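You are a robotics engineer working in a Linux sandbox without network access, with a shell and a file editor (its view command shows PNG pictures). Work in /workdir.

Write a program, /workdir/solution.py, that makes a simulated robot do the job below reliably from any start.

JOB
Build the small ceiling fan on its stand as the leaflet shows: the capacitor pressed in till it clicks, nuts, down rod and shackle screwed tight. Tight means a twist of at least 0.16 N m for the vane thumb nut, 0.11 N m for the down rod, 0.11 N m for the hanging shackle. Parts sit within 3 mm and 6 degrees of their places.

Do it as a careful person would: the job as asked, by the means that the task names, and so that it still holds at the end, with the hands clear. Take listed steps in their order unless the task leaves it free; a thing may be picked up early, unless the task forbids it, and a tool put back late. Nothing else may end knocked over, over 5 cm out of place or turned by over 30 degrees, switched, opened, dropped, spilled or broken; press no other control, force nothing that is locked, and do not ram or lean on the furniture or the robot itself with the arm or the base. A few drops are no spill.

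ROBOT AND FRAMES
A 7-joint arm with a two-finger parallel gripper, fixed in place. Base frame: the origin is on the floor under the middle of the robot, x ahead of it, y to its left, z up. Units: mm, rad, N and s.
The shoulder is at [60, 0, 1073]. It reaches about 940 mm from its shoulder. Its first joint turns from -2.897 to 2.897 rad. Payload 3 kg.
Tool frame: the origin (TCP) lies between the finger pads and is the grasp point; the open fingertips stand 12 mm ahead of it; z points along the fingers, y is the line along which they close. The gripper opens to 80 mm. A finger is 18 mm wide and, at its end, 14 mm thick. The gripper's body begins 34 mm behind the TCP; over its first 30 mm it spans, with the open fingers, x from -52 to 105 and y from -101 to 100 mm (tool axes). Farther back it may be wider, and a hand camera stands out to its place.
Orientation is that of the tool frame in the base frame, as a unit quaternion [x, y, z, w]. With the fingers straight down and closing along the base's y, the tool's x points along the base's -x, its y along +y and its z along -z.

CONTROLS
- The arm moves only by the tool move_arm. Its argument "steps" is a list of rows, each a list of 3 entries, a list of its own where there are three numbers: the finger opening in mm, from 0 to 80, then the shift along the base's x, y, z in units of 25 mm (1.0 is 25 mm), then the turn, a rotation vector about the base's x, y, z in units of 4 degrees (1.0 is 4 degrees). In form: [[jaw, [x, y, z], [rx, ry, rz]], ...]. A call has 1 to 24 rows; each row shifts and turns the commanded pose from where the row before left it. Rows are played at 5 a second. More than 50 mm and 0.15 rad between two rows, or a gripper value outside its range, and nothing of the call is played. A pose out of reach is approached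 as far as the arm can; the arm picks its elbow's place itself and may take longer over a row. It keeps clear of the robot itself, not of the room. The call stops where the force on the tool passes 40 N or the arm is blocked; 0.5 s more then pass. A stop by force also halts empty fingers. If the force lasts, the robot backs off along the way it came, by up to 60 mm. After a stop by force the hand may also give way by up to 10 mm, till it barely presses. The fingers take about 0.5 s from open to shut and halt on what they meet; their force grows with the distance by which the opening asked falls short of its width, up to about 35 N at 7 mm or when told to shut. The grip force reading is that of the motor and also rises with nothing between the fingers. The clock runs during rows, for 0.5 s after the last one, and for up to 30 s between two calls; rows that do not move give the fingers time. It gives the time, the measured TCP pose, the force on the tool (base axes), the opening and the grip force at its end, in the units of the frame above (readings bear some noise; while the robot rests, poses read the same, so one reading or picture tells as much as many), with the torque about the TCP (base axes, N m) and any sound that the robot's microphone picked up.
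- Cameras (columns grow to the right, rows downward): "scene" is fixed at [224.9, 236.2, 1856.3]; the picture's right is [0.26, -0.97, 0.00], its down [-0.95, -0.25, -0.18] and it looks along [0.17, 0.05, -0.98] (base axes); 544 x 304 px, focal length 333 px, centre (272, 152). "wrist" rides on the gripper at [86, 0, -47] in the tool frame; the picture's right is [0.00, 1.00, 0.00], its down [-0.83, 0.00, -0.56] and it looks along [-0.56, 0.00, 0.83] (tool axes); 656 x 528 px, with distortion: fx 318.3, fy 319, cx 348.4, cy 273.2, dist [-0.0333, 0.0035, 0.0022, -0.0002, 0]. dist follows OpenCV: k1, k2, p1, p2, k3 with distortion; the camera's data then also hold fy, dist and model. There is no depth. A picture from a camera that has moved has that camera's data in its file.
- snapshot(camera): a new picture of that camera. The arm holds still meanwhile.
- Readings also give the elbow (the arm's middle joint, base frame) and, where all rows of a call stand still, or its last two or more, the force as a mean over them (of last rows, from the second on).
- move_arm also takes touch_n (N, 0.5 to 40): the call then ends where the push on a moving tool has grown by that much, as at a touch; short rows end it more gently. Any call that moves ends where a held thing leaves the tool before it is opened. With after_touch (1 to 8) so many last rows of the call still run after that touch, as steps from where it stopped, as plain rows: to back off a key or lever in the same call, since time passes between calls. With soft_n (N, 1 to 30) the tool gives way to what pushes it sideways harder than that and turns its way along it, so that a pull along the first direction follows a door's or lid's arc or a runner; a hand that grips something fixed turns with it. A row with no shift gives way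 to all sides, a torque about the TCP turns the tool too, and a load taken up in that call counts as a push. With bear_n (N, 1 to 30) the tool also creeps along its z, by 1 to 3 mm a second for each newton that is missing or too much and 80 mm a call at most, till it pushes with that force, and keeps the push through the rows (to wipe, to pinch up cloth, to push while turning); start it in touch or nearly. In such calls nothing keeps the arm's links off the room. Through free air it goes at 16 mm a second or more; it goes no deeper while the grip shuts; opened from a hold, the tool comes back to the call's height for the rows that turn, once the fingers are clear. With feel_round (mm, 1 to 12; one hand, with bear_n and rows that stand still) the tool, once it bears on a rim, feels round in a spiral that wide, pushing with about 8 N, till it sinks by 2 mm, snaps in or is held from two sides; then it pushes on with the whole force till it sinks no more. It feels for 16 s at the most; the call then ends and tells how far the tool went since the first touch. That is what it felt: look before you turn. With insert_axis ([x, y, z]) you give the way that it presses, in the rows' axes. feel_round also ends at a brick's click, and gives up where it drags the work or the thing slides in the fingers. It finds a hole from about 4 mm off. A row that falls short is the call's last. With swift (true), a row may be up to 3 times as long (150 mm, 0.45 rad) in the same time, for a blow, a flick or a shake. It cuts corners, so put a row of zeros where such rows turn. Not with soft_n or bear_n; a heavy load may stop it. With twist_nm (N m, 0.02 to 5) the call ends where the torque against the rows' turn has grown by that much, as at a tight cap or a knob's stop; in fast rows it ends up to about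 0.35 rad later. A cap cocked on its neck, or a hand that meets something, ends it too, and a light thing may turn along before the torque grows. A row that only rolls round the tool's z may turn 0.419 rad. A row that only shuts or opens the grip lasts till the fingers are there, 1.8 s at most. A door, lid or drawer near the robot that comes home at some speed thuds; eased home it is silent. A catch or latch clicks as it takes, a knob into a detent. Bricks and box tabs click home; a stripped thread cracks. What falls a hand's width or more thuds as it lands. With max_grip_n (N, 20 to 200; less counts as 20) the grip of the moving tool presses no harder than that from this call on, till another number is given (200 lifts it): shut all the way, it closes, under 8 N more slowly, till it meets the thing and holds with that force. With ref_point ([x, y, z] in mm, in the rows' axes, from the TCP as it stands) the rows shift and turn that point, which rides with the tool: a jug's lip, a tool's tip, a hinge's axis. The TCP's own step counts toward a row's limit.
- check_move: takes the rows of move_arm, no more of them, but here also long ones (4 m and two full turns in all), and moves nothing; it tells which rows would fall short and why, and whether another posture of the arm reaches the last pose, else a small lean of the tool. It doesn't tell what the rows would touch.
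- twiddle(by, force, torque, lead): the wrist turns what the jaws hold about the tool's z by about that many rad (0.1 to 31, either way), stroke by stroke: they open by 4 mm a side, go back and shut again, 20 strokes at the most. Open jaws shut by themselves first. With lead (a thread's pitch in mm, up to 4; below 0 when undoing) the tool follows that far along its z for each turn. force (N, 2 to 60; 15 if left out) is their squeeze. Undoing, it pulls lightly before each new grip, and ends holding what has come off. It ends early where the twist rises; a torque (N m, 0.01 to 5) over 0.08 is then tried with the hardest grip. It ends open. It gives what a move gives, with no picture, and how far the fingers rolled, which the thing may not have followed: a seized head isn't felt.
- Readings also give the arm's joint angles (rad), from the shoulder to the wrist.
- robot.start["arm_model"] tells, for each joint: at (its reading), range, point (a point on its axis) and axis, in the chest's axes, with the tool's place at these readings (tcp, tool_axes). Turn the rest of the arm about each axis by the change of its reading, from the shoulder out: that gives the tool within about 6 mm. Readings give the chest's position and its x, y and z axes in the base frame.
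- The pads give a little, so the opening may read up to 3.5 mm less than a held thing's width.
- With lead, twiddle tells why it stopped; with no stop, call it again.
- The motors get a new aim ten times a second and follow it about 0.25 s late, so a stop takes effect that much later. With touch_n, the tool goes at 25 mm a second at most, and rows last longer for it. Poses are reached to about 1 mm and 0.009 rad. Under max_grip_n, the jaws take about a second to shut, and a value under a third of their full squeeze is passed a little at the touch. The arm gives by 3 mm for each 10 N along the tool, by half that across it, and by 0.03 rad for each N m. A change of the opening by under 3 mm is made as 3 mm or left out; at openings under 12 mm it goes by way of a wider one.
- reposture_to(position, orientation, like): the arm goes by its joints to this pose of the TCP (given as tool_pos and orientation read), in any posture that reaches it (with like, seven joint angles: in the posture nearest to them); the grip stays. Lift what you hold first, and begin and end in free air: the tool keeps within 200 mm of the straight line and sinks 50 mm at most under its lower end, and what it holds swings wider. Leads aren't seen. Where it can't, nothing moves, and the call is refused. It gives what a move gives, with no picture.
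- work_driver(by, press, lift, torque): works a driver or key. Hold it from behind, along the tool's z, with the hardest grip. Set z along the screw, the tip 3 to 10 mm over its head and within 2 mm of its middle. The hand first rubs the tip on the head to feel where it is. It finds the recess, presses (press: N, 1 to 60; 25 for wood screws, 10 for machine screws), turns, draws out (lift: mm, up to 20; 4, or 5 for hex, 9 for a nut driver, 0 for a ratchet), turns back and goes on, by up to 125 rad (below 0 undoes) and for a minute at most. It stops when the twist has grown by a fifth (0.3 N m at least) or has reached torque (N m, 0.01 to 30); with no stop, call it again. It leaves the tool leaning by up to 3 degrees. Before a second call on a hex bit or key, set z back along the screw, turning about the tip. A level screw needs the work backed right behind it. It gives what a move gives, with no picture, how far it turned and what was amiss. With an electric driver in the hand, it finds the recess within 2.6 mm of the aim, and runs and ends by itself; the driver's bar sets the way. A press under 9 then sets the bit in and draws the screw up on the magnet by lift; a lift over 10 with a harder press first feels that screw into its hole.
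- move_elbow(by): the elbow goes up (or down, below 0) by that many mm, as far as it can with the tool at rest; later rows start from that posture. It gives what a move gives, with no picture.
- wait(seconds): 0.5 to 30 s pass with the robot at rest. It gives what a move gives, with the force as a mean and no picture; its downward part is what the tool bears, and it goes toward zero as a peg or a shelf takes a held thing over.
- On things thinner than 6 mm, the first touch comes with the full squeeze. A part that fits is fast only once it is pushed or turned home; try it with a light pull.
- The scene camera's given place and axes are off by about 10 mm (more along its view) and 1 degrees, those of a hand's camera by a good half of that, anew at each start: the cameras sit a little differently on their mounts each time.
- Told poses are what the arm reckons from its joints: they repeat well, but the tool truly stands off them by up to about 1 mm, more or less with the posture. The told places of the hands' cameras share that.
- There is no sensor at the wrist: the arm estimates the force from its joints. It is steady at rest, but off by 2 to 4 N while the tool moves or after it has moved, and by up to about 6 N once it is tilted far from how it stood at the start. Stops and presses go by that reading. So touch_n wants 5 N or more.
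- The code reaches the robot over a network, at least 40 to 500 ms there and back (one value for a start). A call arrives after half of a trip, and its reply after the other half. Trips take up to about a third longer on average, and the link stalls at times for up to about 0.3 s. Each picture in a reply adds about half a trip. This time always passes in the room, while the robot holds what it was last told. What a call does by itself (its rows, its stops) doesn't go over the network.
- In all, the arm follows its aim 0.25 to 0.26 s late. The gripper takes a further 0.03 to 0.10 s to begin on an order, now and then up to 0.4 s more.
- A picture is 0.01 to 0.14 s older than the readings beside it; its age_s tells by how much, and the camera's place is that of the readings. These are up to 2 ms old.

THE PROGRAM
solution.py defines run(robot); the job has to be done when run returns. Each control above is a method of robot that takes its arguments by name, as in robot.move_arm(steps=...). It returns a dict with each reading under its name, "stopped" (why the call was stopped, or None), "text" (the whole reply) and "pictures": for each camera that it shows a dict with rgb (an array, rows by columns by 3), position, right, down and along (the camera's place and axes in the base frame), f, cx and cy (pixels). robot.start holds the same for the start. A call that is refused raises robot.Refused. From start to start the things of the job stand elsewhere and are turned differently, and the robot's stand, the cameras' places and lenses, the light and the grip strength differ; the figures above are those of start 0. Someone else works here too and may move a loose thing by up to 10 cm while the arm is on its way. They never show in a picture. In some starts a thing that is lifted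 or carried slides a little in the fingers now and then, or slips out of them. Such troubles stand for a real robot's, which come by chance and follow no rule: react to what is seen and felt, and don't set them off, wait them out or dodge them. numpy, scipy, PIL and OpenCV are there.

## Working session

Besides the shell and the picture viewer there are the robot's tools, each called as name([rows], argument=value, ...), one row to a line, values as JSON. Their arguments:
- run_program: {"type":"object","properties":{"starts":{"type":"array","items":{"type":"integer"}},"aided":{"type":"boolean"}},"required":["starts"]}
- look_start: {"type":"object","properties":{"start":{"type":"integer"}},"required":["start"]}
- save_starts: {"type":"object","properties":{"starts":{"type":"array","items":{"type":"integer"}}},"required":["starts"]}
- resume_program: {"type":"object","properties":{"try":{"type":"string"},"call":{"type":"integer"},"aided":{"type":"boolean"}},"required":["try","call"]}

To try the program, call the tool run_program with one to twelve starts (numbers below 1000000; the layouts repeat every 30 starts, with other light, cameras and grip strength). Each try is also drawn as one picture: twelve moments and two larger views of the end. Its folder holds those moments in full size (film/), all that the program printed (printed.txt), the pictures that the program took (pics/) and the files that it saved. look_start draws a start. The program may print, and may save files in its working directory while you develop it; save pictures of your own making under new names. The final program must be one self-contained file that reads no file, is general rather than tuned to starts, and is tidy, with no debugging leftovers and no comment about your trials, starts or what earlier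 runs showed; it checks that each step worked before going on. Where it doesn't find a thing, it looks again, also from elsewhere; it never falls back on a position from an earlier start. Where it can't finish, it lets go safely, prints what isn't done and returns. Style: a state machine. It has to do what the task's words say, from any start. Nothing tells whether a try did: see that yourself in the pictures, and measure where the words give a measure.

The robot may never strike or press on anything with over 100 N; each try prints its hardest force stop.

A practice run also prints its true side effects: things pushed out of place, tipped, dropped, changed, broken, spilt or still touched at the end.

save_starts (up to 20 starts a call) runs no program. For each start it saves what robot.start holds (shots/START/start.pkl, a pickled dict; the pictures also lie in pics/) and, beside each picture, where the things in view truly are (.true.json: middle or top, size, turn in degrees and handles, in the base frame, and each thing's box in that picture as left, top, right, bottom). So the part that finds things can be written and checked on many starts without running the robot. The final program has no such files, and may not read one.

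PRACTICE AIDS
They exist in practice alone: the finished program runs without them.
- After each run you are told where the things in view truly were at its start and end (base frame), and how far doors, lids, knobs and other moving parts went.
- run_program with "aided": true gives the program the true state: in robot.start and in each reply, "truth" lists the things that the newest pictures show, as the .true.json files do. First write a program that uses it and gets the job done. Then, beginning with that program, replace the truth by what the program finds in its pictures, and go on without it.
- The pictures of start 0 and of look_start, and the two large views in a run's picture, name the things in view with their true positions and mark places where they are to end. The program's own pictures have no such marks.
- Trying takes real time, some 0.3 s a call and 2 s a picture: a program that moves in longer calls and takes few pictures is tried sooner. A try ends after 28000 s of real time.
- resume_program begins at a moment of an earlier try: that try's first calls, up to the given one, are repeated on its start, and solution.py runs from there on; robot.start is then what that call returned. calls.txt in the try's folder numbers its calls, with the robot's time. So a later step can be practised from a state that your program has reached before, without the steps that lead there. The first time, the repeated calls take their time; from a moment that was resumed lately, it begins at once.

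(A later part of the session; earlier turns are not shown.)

run_program(starts=[0,14,19,28], aided=true)

```text
start 0: the program ran to its end; ended at 843 s after 329 calls; force stops 0; side effects: none; picture: runs/030_start0/film.png
truly, at the start (base frame, mm): fan motor middle [448.0, 420.0, 785.0], turned -45.0 degrees; fan vane middle [110.0, 645.0, 766.0], turned 45.0 degrees; fan vane middle [170.0, 585.0, 766.0], turned 45.0 degrees; fan vane middle [230.0, 524.0, 766.0], turned 45.0 degrees; motor canopy middle [688.0, 211.0, 782.0], turned -137.0 degrees; rod sleeve middle [453.0, 109.0, 763.0], turned -55.0 degrees; ceiling canopy middle [583.0, -10.0, 772.0], turned 120.0 degrees; vane thumb nut middle [622.0, 105.0, 755.0], turned 60.0 degrees; vane thumb nut middle [508.0, 176.0, 755.0], turned -45.0 degrees; vane thumb nut middle [631.0, 289.0, 751.0], turned -168.0 degrees; capacitor middle [486.0, 80.0, 758.0], turned 50.0 degrees; down rod middle [724.0, 130.0, 832.0], turned -45.0 degrees; hanging shackle middle [756.0, 95.0, 759.0], turned -23.0 degrees
truly, at the end (base frame, mm): fan motor middle [448.0, 420.0, 785.0], turned -45.0 degrees; fan vane middle [434.0, 594.0, 818.0], turned 105.0 degrees; fan vane middle [366.0, 338.0, 818.0], turned -135.0 degrees; fan vane middle [622.0, 406.0, 818.0], turned -15.0 degrees; motor canopy middle [688.0, 211.0, 782.0], turned -137.0 degrees; rod sleeve middle [452.0, 109.0, 763.0], turned -55.0 degrees; ceiling canopy middle [583.0, -10.0, 772.0], turned 120.0 degrees; vane thumb nut middle [621.0, 105.0, 755.0], turned 60.0 degrees; vane thumb nut middle [508.0, 176.0, 755.0], turned -45.0 degrees; vane thumb nut middle [571.0, 205.0, 760.0], turned -141.0 degrees; capacitor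 middle [486.0, 80.0, 758.0], turned 50.0 degrees; down rod middle [724.0, 130.0, 832.0], turned -45.0 degrees; hanging shackle middle [756.0, 95.0, 759.0], turned -23.0 degrees
END setbacks 2 calls 329 cpu 151 MB 378 done 3

start 14: the program ran to its end; ended at 787 s after 295 calls; force stops 0; side effects: none; picture: runs/030_start14/film.png
truly, at the start (base frame, mm): fan motor middle [377.0, 632.0, 785.0], turned -45.0 degrees; fan vane middle [28.0, 842.0, 766.0], turned 45.0 degrees; fan vane middle [87.0, 782.0, 766.0], turned 45.0 degrees; fan vane middle [147.0, 721.0, 766.0], turned 45.0 degrees; motor canopy middle [570.0, 417.0, 782.0], turned 138.0 degrees; rod sleeve middle [468.0, 325.0, 763.0], turned 134.0 degrees; ceiling canopy middle [517.0, 194.0, 772.0], turned 5.0 degrees; vane thumb nut middle [600.0, 310.0, 755.0], turned 110.0 degrees; vane thumb nut middle [412.0, 351.0, 755.0], turned -19.0 degrees; vane thumb nut middle [472.0, 408.0, 755.0], turned -71.0 degrees; capacitor middle [524.0, 325.0, 758.0], turned 154.0 degrees; down rod middle [653.0, 342.0, 832.0], turned -45.0 degrees; hanging shackle middle [697.0, 377.0, 758.0], turned -47.0 degrees
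truly, at the end (base frame, mm): fan motor middle [384.0, 593.0, 785.0], turned -44.0 degrees; fan vane middle [370.0, 766.0, 818.0], turned 105.0 degrees; fan vane middle [303.0, 510.0, 818.0], turned -134.0 degrees; fan vane middle [558.0, 582.0, 818.0], turned -14.0 degrees; motor canopy middle [570.0, 417.0, 782.0], turned 138.0 degrees; rod sleeve middle [468.0, 325.0, 763.0], turned 134.0 degrees; ceiling canopy middle [517.0, 194.0, 772.0], turned 5.0 degrees; vane thumb nut middle [600.0, 310.0, 755.0], turned 110.0 degrees; vane thumb nut middle [412.0, 351.0, 755.0], turned -19.0 degrees; vane thumb nut middle [472.0, 408.0, 755.0], turned -71.0 degrees; capacitor middle [524.0, 325.0, 758.0], turned 154.0 degrees; down rod middle [653.0, 342.0, 832.0], turned -45.0 degrees; hanging shackle middle [697.0, 377.0, 758.0], turned -47.0 degrees
END setbacks 2 calls 295 cpu 140 MB 378 done 3

start 19: the program ran to its end; ended at 671 s after 254 calls; force stops 0; side effects: none; picture: runs/030_start19/film.png
truly, at the start (base frame, mm): fan motor middle [562.0, 394.0, 785.0], turned -46.0 degrees; fan vane middle [242.0, 648.0, 766.0], turned 43.0 degrees; fan vane middle [299.0, 586.0, 766.0], turned 43.0 degrees; fan vane middle [357.0, 524.0, 766.0], turned 43.0 degrees; motor canopy middle [755.0, 164.0, 782.0], turned -44.0 degrees; rod sleeve middle [667.0, 107.0, 763.0], turned -44.0 degrees; ceiling canopy middle [687.0, -22.0, 772.0], turned 99.0 degrees; vane thumb nut middle [541.0, 88.0, 751.0], turned -133.0 degrees; vane thumb nut middle [737.0, 57.0, 755.0], turned -156.0 degrees; vane thumb nut middle [659.0, 192.0, 755.0], turned -44.0 degrees; capacitor middle [642.0, 68.0, 758.0], turned 91.0 degrees; down rod middle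 [833.0, 106.0, 832.0], turned -44.0 degrees; hanging shackle middle [794.0, 84.0, 761.0], turned -150.0 degrees; parts board middle [297.0, 584.0, 750.0], turned -47.0 degrees; shower cap pack middle [116.0, 660.0, 749.0], turned -51.0 degrees
truly, at the end (base frame, mm): fan motor middle [562.0, 394.0, 785.0], turned -46.0 degrees; fan vane middle [549.0, 568.0, 818.0], turned 105.0 degrees; fan vane middle [735.0, 377.0, 818.0], turned -16.0 degrees; fan vane middle [479.0, 311.0, 818.0], turned -135.0 degrees; motor canopy middle [755.0, 164.0, 782.0], turned -44.0 degrees; rod sleeve middle [667.0, 107.0, 763.0], turned -44.0 degrees; ceiling canopy middle [687.0, -22.0, 772.0], turned 99.0 degrees; vane thumb nut middle [541.0, 88.0, 751.0], turned -133.0 degrees; vane thumb nut middle [737.0, 57.0, 755.0], turned -156.0 degrees; vane thumb nut middle [659.0, 192.0, 755.0], turned -44.0 degrees; capacitor middle [642.0, 68.0, 758.0], turned 91.0 degrees; down rod middle [833.0, 106.0, 832.0], turned -44.0 degrees; hanging shackle middle [794.0, 84.0, 761.0], turned -150.0 degrees
END setbacks 2 calls 254 cpu 125 MB 377 done 3

start 28: the program ran to its end; ended at 950 s after 403 calls; force stops 0; side effects: none; picture: runs/030_start28/film.png
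truly, at the start (base frame, mm): fan motor middle [615.0, 512.0, 785.0], turned -43.0 degrees; fan vane middle [276.0, 750.0, 766.0], turned 42.0 degrees; fan vane middle [333.0, 687.0, 766.0], turned 42.0 degrees; fan vane middle [390.0, 624.0, 766.0], turned 42.0 degrees; motor canopy middle [800.0, 261.0, 782.0], turned 56.0 degrees; rod sleeve middle [719.0, 189.0, 763.0], turned 156.0 degrees; ceiling canopy middle [754.0, 56.0, 772.0], turned 96.0 degrees; vane thumb nut middle [588.0, 169.0, 749.0], turned 126.0 degrees; vane thumb nut middle [676.0, 240.0, 755.0], turned 151.0 degrees; vane thumb nut middle [742.0, 336.0, 755.0], turned 34.0 degrees; capacitor middle [637.0, 180.0, 758.0], turned 113.0 degrees; down rod middle [866.0, 201.0, 832.0], turned -45.0 degrees; hanging shackle middle [838.0, 124.0, 761.0], turned -162.0 degrees; parts board middle [745.0, 201.0, 750.0], turned -45.0 degrees
truly, at the end (base frame, mm): fan motor middle [598.0, 479.0, 785.0], turned -40.0 degrees; fan vane middle [569.0, 651.0, 818.0], turned 110.0 degrees; fan vane middle [523.0, 390.0, 818.0], turned -130.0 degrees; fan vane middle [772.0, 480.0, 818.0], turned -10.0 degrees; motor canopy middle [800.0, 261.0, 782.0], turned 56.0 degrees; rod sleeve middle [719.0, 189.0, 763.0], turned 156.0 degrees; ceiling canopy middle [754.0, 56.0, 772.0], turned 96.0 degrees; vane thumb nut middle [588.0, 169.0, 749.0], turned 126.0 degrees; vane thumb nut middle [676.0, 240.0, 755.0], turned 151.0 degrees; vane thumb nut middle [742.0, 336.0, 755.0], turned 34.0 degrees; capacitor middle [637.0, 180.0, 758.0], turned 113.0 degrees; down rod middle [866.0, 201.0, 832.0], turned -45.0 degrees; hanging shackle middle [838.0, 124.0, 761.0], turned -162.0 degrees
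END setbacks 3 calls 403 cpu 138 MB 380 done 3
```

```bash
cd /workdir/runs; for s in 0 14 19 28; do echo == $s; grep -v "^    " 030_start$s/log.txt | grep -v "RECOVER\|REGAIN\|CHECK\|not done\|FIT\|SET_ASIDE\|FIND_FAN\|SURVEY" | uniq | cut -c1-110 | head -40; done
```

```text
== 0
38 t=128 cpu=45 INSPECT thumb nut [631. 290. 750.] t51
46 t=156 cpu=52 TAKE thumb nut [631. 289. 751.] t51 H2 lean 11/52 cost 17.4 seat None let 0
59 t=185 cpu=56 INSPECT vane [229. 525. 766.] t0
67 t=208 cpu=59 TAKE vane [229. 525. 766.] t0 H0 lean 8/8 cost 1.5 seat 2 let 0
91 t=249 cpu=60 INSPECT vane [170. 585. 766.] t0
   INJECT flip {'todo': True, 'busy': True, 'n': 1}
99 t=269 cpu=80 TAKE vane [170. 585. 759.] t180 H4 lean 8/17 cost 24.7 seat None let 0
113 t=317 cpu=83 INSPECT vane [140. 557. 762.] t165
   INJECT flip {'todo': False, 'busy': True, 'n': 2}
120 t=335 cpu=87 TAKE vane [139. 557. 759.] t180 H4 lean 28/74 cost 12.9 seat None let 0
137 t=375 cpu=87 INSPECT vane [170. 585. 767.] t0
145 t=393 cpu=89 TAKE vane [178. 593. 764.] t7 H0 lean 9/4 cost 3.9 seat 0 let 0
!! the vane does not show on its seat
180 t=470 cpu=92 SEEK 
195 t=524 cpu=114 INSPECT vane [366. 338. 814.] t173
202 t=545 cpu=119 TAKE vane [365. 337. 814.] t173 H6 lean 18/16 cost 31.7 seat None let 0
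215 t=573 cpu=122 INSPECT vane [201. 495. 762.] t180
222 t=590 cpu=125 TAKE vane [201. 495. 762.] t173 H4 lean 30/74 cost 13.1 seat None let 0
!! set_aside: the part has slipped out of the fingers
247 t=650 cpu=126 SEEK 
263 t=706 cpu=145 INSPECT vane [273. 485. 751.] t8
270 t=722 cpu=146 TAKE vane [273. 485. 751.] t8 H0 lean 10/4 cost 6.3 seat 0 let 0
296 t=775 cpu=148 INSPECT vane [110. 646. 766.] t0
304 t=793 cpu=150 TAKE vane [110. 646. 766.] t0 H0 lean 12/12 cost 0.7 seat 1 let 0
328 t=838 cpu=151 LEAVE 
END setbacks 2 calls 329 cpu 151 MB 378 done 3
== 14
57 t=176 cpu=50 DRAW_STAND 
73 t=219 cpu=55 INSPECT vane [148. 723. 766.] t0
80 t=240 cpu=57 TAKE vane [148. 723. 766.] t0 H0 lean 4/4 cost 1.6 seat 2 let 0
104 t=284 cpu=59 INSPECT vane [ 88. 783. 766.] t0
   INJECT flip {'todo': False, 'busy': True, 'n': 1}
112 t=305 cpu=78 TAKE vane [ 88. 783. 759.] t180 H4 lean 44/58 cost 18.2 seat None let 0
128 t=361 cpu=79 INSPECT vane [ 89. 783. 767.] t0
136 t=377 cpu=81 TAKE vane [ 98. 789. 763.] t6 H0 lean 15/16 cost 3.5 seat 0 let 0
!! the vane does not show where it was
139 t=385 cpu=81 INSPECT vane [ 98. 789. 763.] t6
141 t=388 cpu=82 SEEK 
155 t=441 cpu=104 INSPECT vane [117. 733. 750.] t174
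161 t=459 cpu=109 TAKE vane [117. 733. 750.] t174 H4 lean 14/12 cost 37.9 seat None let 0
174 t=487 cpu=111 INSPECT vane [150. 723. 762.] t179
180 t=501 cpu=115 TAKE vane [151. 724. 761.] t173 H4 lean 49/54 cost 18.2 seat None let 0
!! set_aside: the part has slipped out of the fingers
210 t=576 cpu=116 SEEK 
226 t=631 cpu=134 INSPECT vane [130. 723. 758.] t6
233 t=646 cpu=135 TAKE vane [129. 723. 759.] t7 H0 lean 9/4 cost 3.3 seat 0 let 0
262 t=710 cpu=137 INSPECT vane [ 29. 843. 766.] t0
271 t=733 cpu=139 TAKE vane [ 28. 843. 766.] t0 H0 lean 8/8 cost 3.5 seat 1 let 0
294 t=781 cpu=140 LEAVE 
END setbacks 2 calls 295 cpu 140 MB 378 done 3
== 19
43 t=142 cpu=43 INSPECT vane [357. 524. 766.] t0
50 t=163 cpu=45 TAKE vane [357. 524. 766.] t0 H0 lean 4/4 cost 1.4 seat 2 let 0
   INJECT vane at 0.44 [522. 498. 854.]
!! fit: the part has slipped out of the fingers
68 t=203 cpu=47 SEEK 
82 t=254 cpu=81 INSPECT vane [524. 532. 752.] t171
88 t=284 cpu=84 TAKE vane [524. 532. 752.] t171 H6 lean 34/28 cost 44.2 seat None let 0
103 t=321 cpu=87 INSPECT vane [299. 586. 766.] t0
110 t=337 cpu=92 TAKE vane [300. 586. 766.] t0 H0 lean 4/4 cost 1.4 seat 2 let 0
135 t=384 cpu=95 INSPECT vane [326. 494. 761.] t173
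143 t=405 cpu=98 TAKE vane [326. 494. 761.] t173 H4 lean 30/74 cost 13.8 seat None let 0
!! set_aside: the part has slipped out of the fingers
168 t=463 cpu=100 SEEK 
184 t=520 cpu=119 INSPECT vane [387. 488. 752.] t10
191 t=536 cpu=121 TAKE vane [387. 487. 752.] t10 H1 lean 18/12 cost 9.3 seat 0 let 0
220 t=600 cpu=122 INSPECT vane [242. 648. 766.] t0
228 t=620 cpu=124 TAKE vane [242. 649. 766.] t0 H0 lean 8/8 cost 0.5 seat 1 let 0
253 t=665 cpu=125 LEAVE 
END setbacks 2 calls 254 cpu 125 MB 377 done 3
== 28
37 t=124 cpu=38 DRAW_STAND 
53 t=167 cpu=43 INSPECT vane [389. 624. 766.] t0
60 t=188 cpu=46 TAKE vane [389. 624. 766.] t0 H0 lean 12/12 cost 5.2 seat 2 let 0
84 t=232 cpu=47 INSPECT vane [332. 687. 766.] t0
92 t=251 cpu=69 TAKE vane [332. 687. 766.] t0 H0 lean 0/0 cost 2.5 seat 0 let 0
120 t=328 cpu=70 INSPECT vane [275. 751. 766.] t0
   INJECT flip {'todo': False, 'busy': True, 'n': 2}
128 t=348 cpu=74 TAKE vane [276. 750. 759.] t180 H4 lean 48/54 cost 15.8 seat None let 0
144 t=388 cpu=75 INSPECT vane [276. 751. 767.] t0
152 t=403 cpu=77 TAKE vane [283. 757. 763.] t7 H0 lean 9/8 cost 3.1 seat 1 let 0
!! the vane is not home
177 t=450 cpu=78 INSPECT vane [569. 651. 814.] t7
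185 t=468 cpu=80 TAKE vane [569. 651. 815.] t12 H7 lean 15/19 cost 10.2 seat None let 0
198 t=494 cpu=81 INSPECT vane [331. 688. 766.] t15
205 t=507 cpu=82 TAKE vane [336. 682. 763.] t1 H0 lean 7/8 cost 4.7 seat 1 let 0
!! the vane is not home
230 t=554 cpu=84 INSPECT vane [569. 651. 815.] t7
238 t=572 cpu=86 TAKE vane [569. 651. 815.] t13 H7 lean 14/17 cost 10.6 seat None let 0
251 t=596 cpu=87 INSPECT vane [389. 625. 763.] t15
258 t=610 cpu=88 TAKE vane [393. 620. 763.] t7 H1 lean 7/0 cost 5.4 seat 1 let 0
!! the vane is not home
283 t=656 cpu=90 INSPECT vane [568. 650. 815.] t7
291 t=674 cpu=92 TAKE vane [569. 651. 815.] t14 H7 lean 15/8 cost 10.7 seat None let 0
304 t=699 cpu=92 INSPECT vane [275. 750. 765.] t0
306 t=702 cpu=93 SEEK 
322 t=754 cpu=113 INSPECT vane [280. 746. 761.] t178
329 t=772 cpu=116 TAKE vane [280. 746. 761.] t178 H4 lean 46/58 cost 17.0 seat None let 0
345 t=811 cpu=117 INSPECT vane [276. 751. 767.] t0
353 t=826 cpu=118 SEEK 
370 t=881 cpu=135 INSPECT vane [287. 761. 766.] t0
377 t=897 cpu=137 TAKE vane [287. 761. 766.] t0 H0 lean 4/4 cost 2.6 seat 1 let 0
402 t=944 cpu=138 LEAVE 
END setbacks 3 calls 403 cpu 138 MB 380 done 3
```

```bash
cd /workdir; ls; ls src dev | head -150; wc -l src/*.py; cat build.py; cat dev/wrap.py
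```

```text
build.py
dev
explib.py
mont.py
pics
runs
shots
solution.py
src
start0
survey.py
survey.txt
view
dev:
bases.pkl
bases.py
cal.pkl
cases.pkl
collect.py
collect2.py
cs.py
ds.py
e1.py
ed.py
f0.txt
f0n.txt
f1.py
f1.txt
f1n.txt
fan.py
fc.py
fc0.pkl
fc1.pkl
fl.py
fz.py
geo.py
gt.pkl
h1.py
hm.py
hook.py
hook_all.py
m1.py
m2.py
m3.py
mx.pkl
p1.py
p2.py
reach.py
resume.txt
sc.py
st.py
sum.sh
t1.py
t10.py
t11.py
t12.py
t13.py
t14.py
t15.py
t16.py
t17.py
t18.py
t19.py
t2.py
t20.py
t21.py
t22.py
t23.py
t24.py
t25.py
t3.py
t30.py
t31.py
t32.py
t33.py
t34.py
t35.py
t36.py
t37.py
t38.py
t39.py
t4.py
t40.py
t41.py
t42.py
t43.py
t44.py
t45.py
t46.py
t47.py
t48.py
t49.py
t5.py
t50.py
t51.py
t52.py
t53.py
t54.py
t55.py
t56.py
t6.py
t60.py
t61.py
t62.py
t63.py
t64.py
t65.py
t66.py
t67.py
t68.py
t69.py
t7.py
t70.py
t8.py
t9.py
v1.py
v2.py
v3.py
vcases_026.pkl
vd.py
wrap.py

src:
00_head.py
10_geometry.py
20_shapes.py
30_catalogue.py
35_kinds.py
40_vision.py
50_arm.py
60_world.py
70_scene.py
80_planner.py
85_eyes.py
90_job.py
    19 src/00_head.py
   109 src/10_geometry.py
   152 src/20_shapes.py
    65 src/30_catalogue.py
   124 src/35_kinds.py
   251 src/40_vision.py
   221 src/50_arm.py
    93 src/60_world.py
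   282 src/70_scene.py
   432 src/80_planner.py
   225 src/85_eyes.py
   404 src/90_job.py
  2377 total
import glob,sys
src=''.join(open(f).read() for f in sorted(glob.glob('/workdir/src/[0-9]*.py')))
open('/workdir/dev/fan.py','w').write(src)
extra=''.join('\n'+open(f).read() for f in sys.argv[1:])
open('/workdir/solution.py','w').write(src.rstrip('\n')+'\n'+extra)
import pickle,sys,traceback,time,os,glob
class _P(pickle.Pickler):
    def persistent_id(s,o):
        if o is s.robot: return 'robot'
        if isinstance(o,Picture): return 'none'
        if isinstance(o,Hold): return ([('hold',k.name,i) for k in LEAFLET_ORDER for i,h in enumerate(k.holds) if h is o]+[('pinch',float(o.width))])[0]
        if isinstance(o,Kind): return ('kind',o.name)
        if isinstance(o,type) and globals().get(o.__name__) is o and o.__module__==Job.__module__: return ('g',o.__name__)
class _U(pickle.Unpickler):
    def persistent_load(s,p):
        K={k.name:k for k in LEAFLET_ORDER}
        if p=='robot': return s.robot
        if p=='none': return None
        if p[0]=='pinch': return Hold((0,0,0),p[1],makeshift=True)
        return K[p[1]].holds[p[2]] if p[0]=='hold' else K[p[1]] if p[0]=='kind' else globals()[p[1]]
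class _R:
    def __init__(s,r): s.r=r; s.start=r.start; s.Refused=r.Refused; s.n=0; s.t=0; s.truth={}; s.pics=0; s.state=''; s.last=r.start
    def __getattr__(s,name):
        f=getattr(s.r,name)
        def g(**k):
            o=f(**k); s.n+=1; s.t=o.get('time',s.t); s.last=o
            if name=='snapshot':
                if o.get('truth') is not None: s.truth=o['truth']
                if k['camera']=='wrist':
                    d=dict(o['pictures']['wrist']); rgb=d.pop('rgb'); cv2.imwrite('p/%04d.png'%s.n,rgb[:,:,::-1])
                    a=s.job.arm; pickle.dump(dict(data=d,tool=pose(-a.camera_offset)@a.told_tool(o['pictures']['wrist']),mount=a.mount,width=a.width,state=s.state,truth=o.get('truth')),open('p/%04d.pkl'%s.n,'wb'))
            else:
                ex=[l for l in o['text'].split('\n') if not l.startswith(('chest','elbow','joint','time','tool_pos','orient','force','mean force','torque','width','gripper_force','stops so')) and l.strip()]
                opt={a:b for a,b in k.items() if a!='steps'}
                if name=='move_elbow': print('    .%d elbow'%s.n)
                elif ex or opt or s.state in('draw_stand','set_aside'): print('    .%d %s'%(s.n,name[:4]),opt or '','p',np.round(o['tool_pos'],1),'F',np.round(o['force'],1),'T%.2f'%o['torque'][2],'w',o['width'],'j3 %.2f j7 %.2f'%(o['joint angles'][2],o['joint angles'][6]),' | '.join(l.split('; the commanded')[0].replace('the force on the tool changed by as much as was asked','touch').replace('the twist at the wrist rose to the torque asked for','TIGHT') for l in ex)[:200])
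            return o
        return g
def _spy(name,show):
    f=globals()[name]
    def g(*a,**k):
        r=f(*a,**k); show(r,*a,**k); return r
    globals()[name]=g
def _deg(T): return np.degrees(turn_vector(T[:3,:3])).round(1)
def run(robot):
    sys.stdout=open("log.txt","w",buffering=1); np.set_printoptions(precision=2,suppress=True,linewidth=220)
    os.makedirs('p',exist_ok=True); os.makedirs('s',exist_ok=True)
    R=_R(robot); state=State.FIND_FAN
    if robot.start['time']>1:
        f=open('/workdir/dev/resume.txt').read().strip(); u=_U(open(f,'rb')); u.robot=R; job,name,R.n=u.load(); state=State[name.upper()]
        job.arm.read(robot.start); print('RESUMED',f,name)
    else:
        job=Job(R); pickle.dump({k:v for k,v in robot.start.items() if k!='pictures'},open('start.pkl','wb'))
    R.job=job
    _spy('seen_grip',lambda r,k,g,p: print('    grip: part moved in hand',(inverse(r[0])@g)[:3,3],_deg(inverse(r[0])@g),'score %.2f'%r[1]))
    def ref(r,shape,frame,pics,st=None,*a,**k):
        if (st is ABOUT_THERE or st is NEARLY_THERE or shape is ROD and R.state=='fit' and a) and R.state in('take','fit','check'): print('    seen',R.state,place(r[0],shape.middle)-place(frame,shape.middle),_deg(r[0]@inverse(frame)),'score %.2f'%r[1])
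    _spy('refine',ref)
    of=Lookout.on_fan
    def on_fan(s,part):
        f=of(s,part)
        if f is not None: e=inverse(s.scene.seat(part.kind,part.seat))@f; print('    on fan',e[:3,3],'tilt %.1f'%np.degrees(tilt(e)))
        return f
    Lookout.on_fan=on_fan
    def wrap_state(name):
        f=getattr(Job,name)
        def g(s):
            if R.state and name=='set_aside' and R.state=='leave': return f(s)
            R.state=name; m=s.move
            p=_P(open('s/%04d_%s.pkl'%(R.n,name),'wb')); p.robot=R; p.dump((s,name,R.n)); del p
            d=''
            if m is not None and name in('inspect','take','fit','set_aside','tighten','check'):
                d='%s %s t%.0f'%(m.part.kind.name,m.part.middle.round(),np.degrees(tilt(m.part.frame)))
                if name=='take': d+=' H%d lean %.0f/%.0f cost %.1f seat %s let %.0f'%((m.part.kind.holds+(m.hold,)).index(m.hold),*[np.degrees(length(yaw_and_lean(T)[1])) for T in (m.tool,m.goal@m.grip)],m.cost,m.seat,m.part.lettering)
            if name!='choose': print('%d t=%.0f cpu=%.0f %s %s'%(R.n,R.t,time.process_time(),name.upper(),d))
            return f(s)
        setattr(Job,name,g)
    for st in State:
        if st is not State.END: wrap_state(st.name.lower())
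    sb=Job.set_back
    Job.set_back=lambda s,w: sb(s,'!! '+w)
    if robot.start.get('truth') is not None and os.path.exists('/workdir/dev/hook.py'): exec(open('/workdir/dev/hook.py').read(),globals()|locals())
    try: job.run(state)
    except Exception: traceback.print_exc(file=sys.stdout)
    import resource
    msg='END setbacks %d calls %d cpu %.0f MB %.0f done %d'%(job.setbacks,R.n,time.process_time(),resource.getrusage(0).ru_maxrss/1e3,sum(p.done for p in job.scene.parts))
    print(msg); print(msg,file=sys.__stdout__)
```

```bash
cd /workdir; cat src/85_eyes.py
```

```text
# -------------------------------------------------------------------------- looking about

class Lookout:
    """Takes the wrist camera round the table and keeps the scene up to date."""

    ALL_ROUND = ((180, 25), (90, 25), (0, 12), (-90, 25))
    MOTOR_VIEWS = ((180, 0, 230), (90, 35, 190), (0, 25, 190), (-90, 35, 190), (180, 55, 190), (180, 30, 160))
    CLOSE_SIDES = ((120, 32), (-120, 32), (180, 45), (60, 30), (-60, 30), (0, 25), (180, 0), (90, 50), (-90, 50))
    TALLEST = TABLE + 270

    def __init__(self, arm, scene):
        self.arm, self.scene, self.overviews = arm, scene, []
        self.shoulder = arm.kinematics.shoulder

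    def look(self, target, distance, sides, heights):
        """Pictures of a point from sides given as (degrees round from the far side, degrees of slant)."""
        pictures = []
        for azimuth, slant in sides:
            tool = viewpoint(self.arm, heights, target, distance,
                             bearing(target - self.shoulder) + azimuth * DEG, slant * DEG)
            if tool is not None:
                self.arm.travel(tool, heights)
                pictures.append(self.arm.picture())
        return pictures

    def within_reach(self, spots):
        distance = length((spots - self.shoulder)[:, :2])
        return spots[(distance > 280) & (distance < 1000)]

    def guess_motor(self):
        """Where the fixed camera seems to show the motor, and the score."""
        data = self.arm.robot.snapshot(camera="scene")["pictures"]["scene"]
        picture = Picture(data, told_camera(data))
        spots = self.within_reach(patch(self.shoulder, 1000, 8, [TABLE]))
        frames = search(MOTOR, about(Z, circle(20) / 3), spots[picture.shows(spots)], [picture], 5, 8, apart=60)
        return best_fit(MOTOR, frames, [picture], STANDING, reaches=(3, 2))

    def find_motor(self):
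        """Find the motor and the leaflet roughly, from high up. The arm steps aside if it is in the way."""
        heights = HeightMap([], self.TALLEST)
        facing = bearing(self.arm.position - self.shoulder)
        for aside in (0.8, -0.8, 1.5, -1.5, 0):
            guess, score = self.guess_motor()
            if score > 0.6:
                self.overviews = self.look(guess[:3, 3] - 72 * Z, 520, [(180, 15)], heights)
                spots = patch(guess[:3, 3], 72, 4, [TABLE])
                frames = search(MOTOR, about(Z, circle(30) / 3), spots, self.overviews, 4, 3)
                motor, score = best_fit(MOTOR, frames, self.overviews, spring((10, 10, 10), (0.01, 0.01, 0.3)))
                if score > 0.5:
                    break
            turned = np.clip(facing + aside, -2.2, 2.2)
            self.arm.travel(pose(self.shoulder + 450 * heading(turned) + 60 * Z, pointing_down(turned)), heights)
        else:
            raise Trouble("the motor does not show")
        self.scene.motor = raised(levelled(motor), MOTOR_TOP - motor[2, 3])
        for side in (0.6, -0.6):
            beside = self.shoulder + about(Z, side) @ (guess[:3, 3] - self.shoulder) * 0.96
            self.overviews += self.look(np.r_[beside[:2], TABLE], 520, [(180, 15)], heights)
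        self.find_leaflet(spare=30)

    def find_leaflet(self, spare=0.0):
        """Enter the leaflet, `spare` nearer than it shows. Unseen, it is reckoned with all along the back."""
        motor = self.scene.motor[:3, 3] - 72 * Z
        outward = bearing(motor - self.shoulder)
        spots = patch(motor + 250 * heading(outward), 240, 6, [TABLE])
        frames = search(LEAFLET, about(Z, outward + np.arange(-50, 51, 2) * DEG), spots, self.overviews, 5, 6)
        frame, score = best_fit(LEAFLET, frames, self.overviews, STANDING, self.scene.bodies(), reaches=(8, 5, 3, 2))
        assumed = pose(motor, about(Z, outward)) @ pose([(150, -200, 0), (150, 200, 0)])
        self.scene.leaflets = [frame @ pose(-spare * X)] if score > 0.55 else list(assumed)

    def measure_motor(self):
        """Measure the motor closely, and with it the camera's place on the hand and the colour of white."""
        scene, pictures = self.scene, []
        heights = scene.heights()
        heights.tops = np.maximum(heights.tops, np.float32(TABLE + 180) * (
            length(grid(*map(np.arange, heights.SIZE)) - np.array(heights.cells(scene.motor[:3, 3])))
            .reshape(heights.SIZE) > 190 / heights.CELL))
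        for azimuth, slant, distance in self.MOTOR_VIEWS:
            pictures += self.look(scene.motor[:3, 3], distance, [(azimuth, slant)], heights)
        frame, score = calibrate(MOTOR, scene.motor, pictures)
        if score < 0.55 or len(pictures) < 4:
            raise Trouble("the motor does not show")
        frame = best_fit(MOTOR, frame @ turns(3), pictures, STANDING)[0]
        for picture in self.overviews:
            picture.camera = picture.tool @ inverse(pictures[0].tool) @ pictures[0].camera
        scene.motor = calibrate(MOTOR, frame, pictures + self.overviews, reaches=(12, 8, 6, 4, 3, 2, 2))[0]
        self.arm.mount = inverse(pictures[0].tool) @ pictures[0].camera
        scene.white = np.median(np.vstack([picture.tints(place(frame, ring(62, 0))) for picture in pictures]), 0)
        self.find_leaflet()

    def find_boards(self):
        """Find the two boards, the vanes' first, and the bare table."""
        scene, pictures = self.scene, self.overviews
        spots = self.within_reach(patch(scene.motor[:3, 3], 600, 6, [TABLE]))
        spots = spots[np.abs(length(spots - scene.motor[:3, 3]) - 400) < 190]
        fits = [refine(BOARD, frame, pictures, STANDING)
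                for frame in search(BOARD, about(Z, circle(30) / 4), spots, pictures, 5, 5, apart=200)]
        wooden = [(frame, score) for frame, score in fits if score > 0.5 and self.share(frame, WOOD) > 0.5]
        if len(wooden) < 2:
            raise Trouble("the boards do not show")
        boards = [frame for frame, _ in sorted(wooden, key=lambda fit: -fit[1])[:2]]
        scene.boards = sorted(boards, key=lambda board: -self.share(board, RED_BROWN))
        self.map_table(self.within_reach(patch(scene.motor[:3, 3], 700, 5, [TABLE])))

    def share(self, board, tints):
        """The share of a board's top that has such a colour."""
        spots = place(board, patch((0, 0), 110, 5, [0]))
        return np.concatenate([self.scene.coloured(tints, picture.tints(spots)[picture.shows(spots)])
                               for picture in self.overviews]).mean()

    def map_table(self, spots):
        """Note which spots of a grid are bare table, by its colour round the stand, and well off its edges.

        Whatever lies past the vanes' board is no part of the job, and is kept clear of as clutter.
        """
        scene, motor = self.scene, self.scene.motor[:3, 3]
        sample = place(scene.motor, np.vstack([radius * heading(circle(3)) - 72 * Z for radius in (130, 140)]))
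        colour = np.median(self.overviews[0].tints(sample), 0)
        alike = np.any([(np.abs(picture.tints(spots) - colour) < (0.1, 0.16, 1.2)).all(1) & picture.shows(spots)
                        for picture in self.overviews], 0)
        cells = tuple(np.round((spots - spots.min(0))[:, :2] / 5).astype(int).T)
        bare = np.zeros([index.max() + 1 for index in cells], np.uint8)
        bare[cells] = alike | (scene.floor().gap(spots[:, None], 24) < 0)
        inland = cv2.distanceTransform(np.pad(bare, 1), cv2.DIST_L2, 3)[1:-1, 1:-1][cells]
        scene.table = spots[alike & (inland > 13) & (cells[0] % 5 == 0) & (cells[1] % 5 == 0)]
        local = place(inverse(scene.boards[0]), spots)
        past = (np.abs(local[:, :2]).max(1) > 135) & (length(local) < 350) & (
            length(spots - motor) > length(scene.boards[0][:3, 3] - motor) + 60)
        scene.clutter = spots[past & ~alike] + 22 * Z

    def survey(self, centre, kinds, half=210, sides=ALL_ROUND):
        """Look over the table round a point: correct or forget the loose parts there, and find new ones."""
        scene = self.scene
        pictures = self.look(centre, 330, sides, scene.heights(wary=True))
        scene.review(pictures, centre, half)
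        spots = self.within_reach(patch(centre, half, 4, [TABLE]))
        faint = [scene.find(kind, spots, pictures)[:4] for kind in scene.missing() if kind in kinds and pictures]
        for part in itertools.chain(*faint):
            if part.kind in scene.missing() and not scene.taken(part.kind, part.frame):
                scene.parts.append(part)
                if not self.examine(part):
                    scene.mirages.append(scene.parts.pop())

    def survey_boards(self):
        vanes, others = (board[:3, 3] for board in self.scene.boards)
        self.survey(others, EASIEST_SEEN_FIRST[1:])
        self.survey(vanes, [VANES], 150, [(120, 20), (-120, 20)])
        self.scene.mark_pegs()

    def follow_motor(self):
        """Measure the motor again, also if it has been moved."""
        scene = self.scene
        pictures = self.look(scene.motor[:3, 3], 330, self.ALL_ROUND, HeightMap([], self.TALLEST))
        frame, score = refine(MOTOR, scene.motor, pictures, STANDING, scene.bodies()[1:], reaches=(8, 5, 3, 2))
        if score < 0.55:
            frames = search(MOTOR, about(Z, circle(30) / 3), patch(scene.motor[:3, 3], 140, 4, [TABLE]), pictures, 3, 3)
            frames = [raised(frame, MOTOR_TOP - frame[2, 3]) @ third for frame in frames for third in turns(3)]
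            frame, score = best_fit(MOTOR, frames, pictures, STANDING)
        if score < 0.4:
            raise Trouble("the motor does not show")
        scene.move_motor(frame)

    def close_views(self, part):
        """Pictures of a part from close by, each from another side from which it is not hidden."""
        scene, heights, eyes = self.scene, self.scene.heights(wary=True), []
        for least_shown, (azimuth, slant) in itertools.product((0.75, 0.4), self.CLOSE_SIDES):
            tool = viewpoint(self.arm, heights, part.middle, 150 + part.kind.shape.radius,
                             bearing(part.middle - self.shoulder) + azimuth * DEG, slant * DEG)
            if tool is None:
                continue
            eye = (tool @ self.arm.mount)[:3, 3]
            apart = all(unit(eye - part.middle) @ unit(other - part.middle) < np.cos(28 * DEG) for other in eyes)
            if apart and unhidden(scene.outline(part, eye), eye, scene.bodies(part)).mean() > least_shown:
                eyes.append(eye)
                self.arm.travel(tool, heights)
                yield self.arm.picture()

    def examine(self, part):
        """Measure a loose part from close by. Gives the pictures, or none if they do not bear it out."""
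        scene, kind, views = self.scene, part.kind, self.close_views(part)
        pictures = list(itertools.islice(views, 2))
        fits = [scene.measure(part, pictures), scene.fit_near(kind, part.middle, 6, pictures, part)] if pictures else []
        frame, score = max(fits[:1] if kind is CAPACITORS else fits, key=lambda fit: fit[1], default=(None, 0.0))
        if not scene.believable(kind, frame, score, pictures, part):
            return []
        part.frame = frame
        if kind is CAPACITORS:
            part.lettering += sum(lettering(frame, picture) for picture in pictures)
            while abs(part.lettering) < 6 and (picture := next(views, None)):
                part.lettering += lettering(scene.glimpse(part, picture)[0], picture)
            if part.lettering < 0:
                part.frame, part.lettering = spun(kind.shape, frame, X, np.pi), -part.lettering
        return pictures

    def inspect(self, part):
        """Measure a loose part closely, or forget it. A first look from higher up shows if things were moved."""
        scene, known = self.scene, len(self.scene.parts)
        scene.review(self.look(part.middle, 320, [(180, 15)], scene.heights(wary=True)), part.middle, 220)
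        if len(scene.parts) < known:
            return
        if pictures := self.examine(part):
            part.inspected = True
            scene.review(pictures, part.middle, 130)
        else:
            scene.forget(part)

    def on_fan(self, part):
        """Where a part that was put on its seat shows, at any height on the way down, or None."""
        scene, kind = self.scene, part.kind
        part.frame = pose(scene.seat(kind, part.seat)[:3, 3], part.frame[:3, :3])
        pictures = list(itertools.islice(self.close_views(part), 2))
        frame, score = refine(MOTOR, scene.motor, pictures, ABOUT_THERE, scene.bodies()[1:])
        if score > 0.5 and not kind.slides and kind is not SHACKLES:
            scene.move_motor(frame)
        seat, screens = scene.seat(kind, part.seat), scene.bodies(part)
        spins = turns(36)[:18] if kind is SHACKLES else turns(1)
        for levels in ([0.0], np.arange(2, kind.entry + 3, 2)):
            frames = np.concatenate([raised(seat, level) @ spins for level in levels])
            rough = match(kind.shape, frames[:, :3, :3], place(frames, kind.shape.middle[None]), pictures, 1.5)
            frame, score = best_fit(kind.shape, frames[np.argsort(-rough[:, 0])[:3]], pictures, SEATED, screens)
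            if score > kind.least_score and scene.looks_like(kind, frame, pictures):
                return frame
        return None
```

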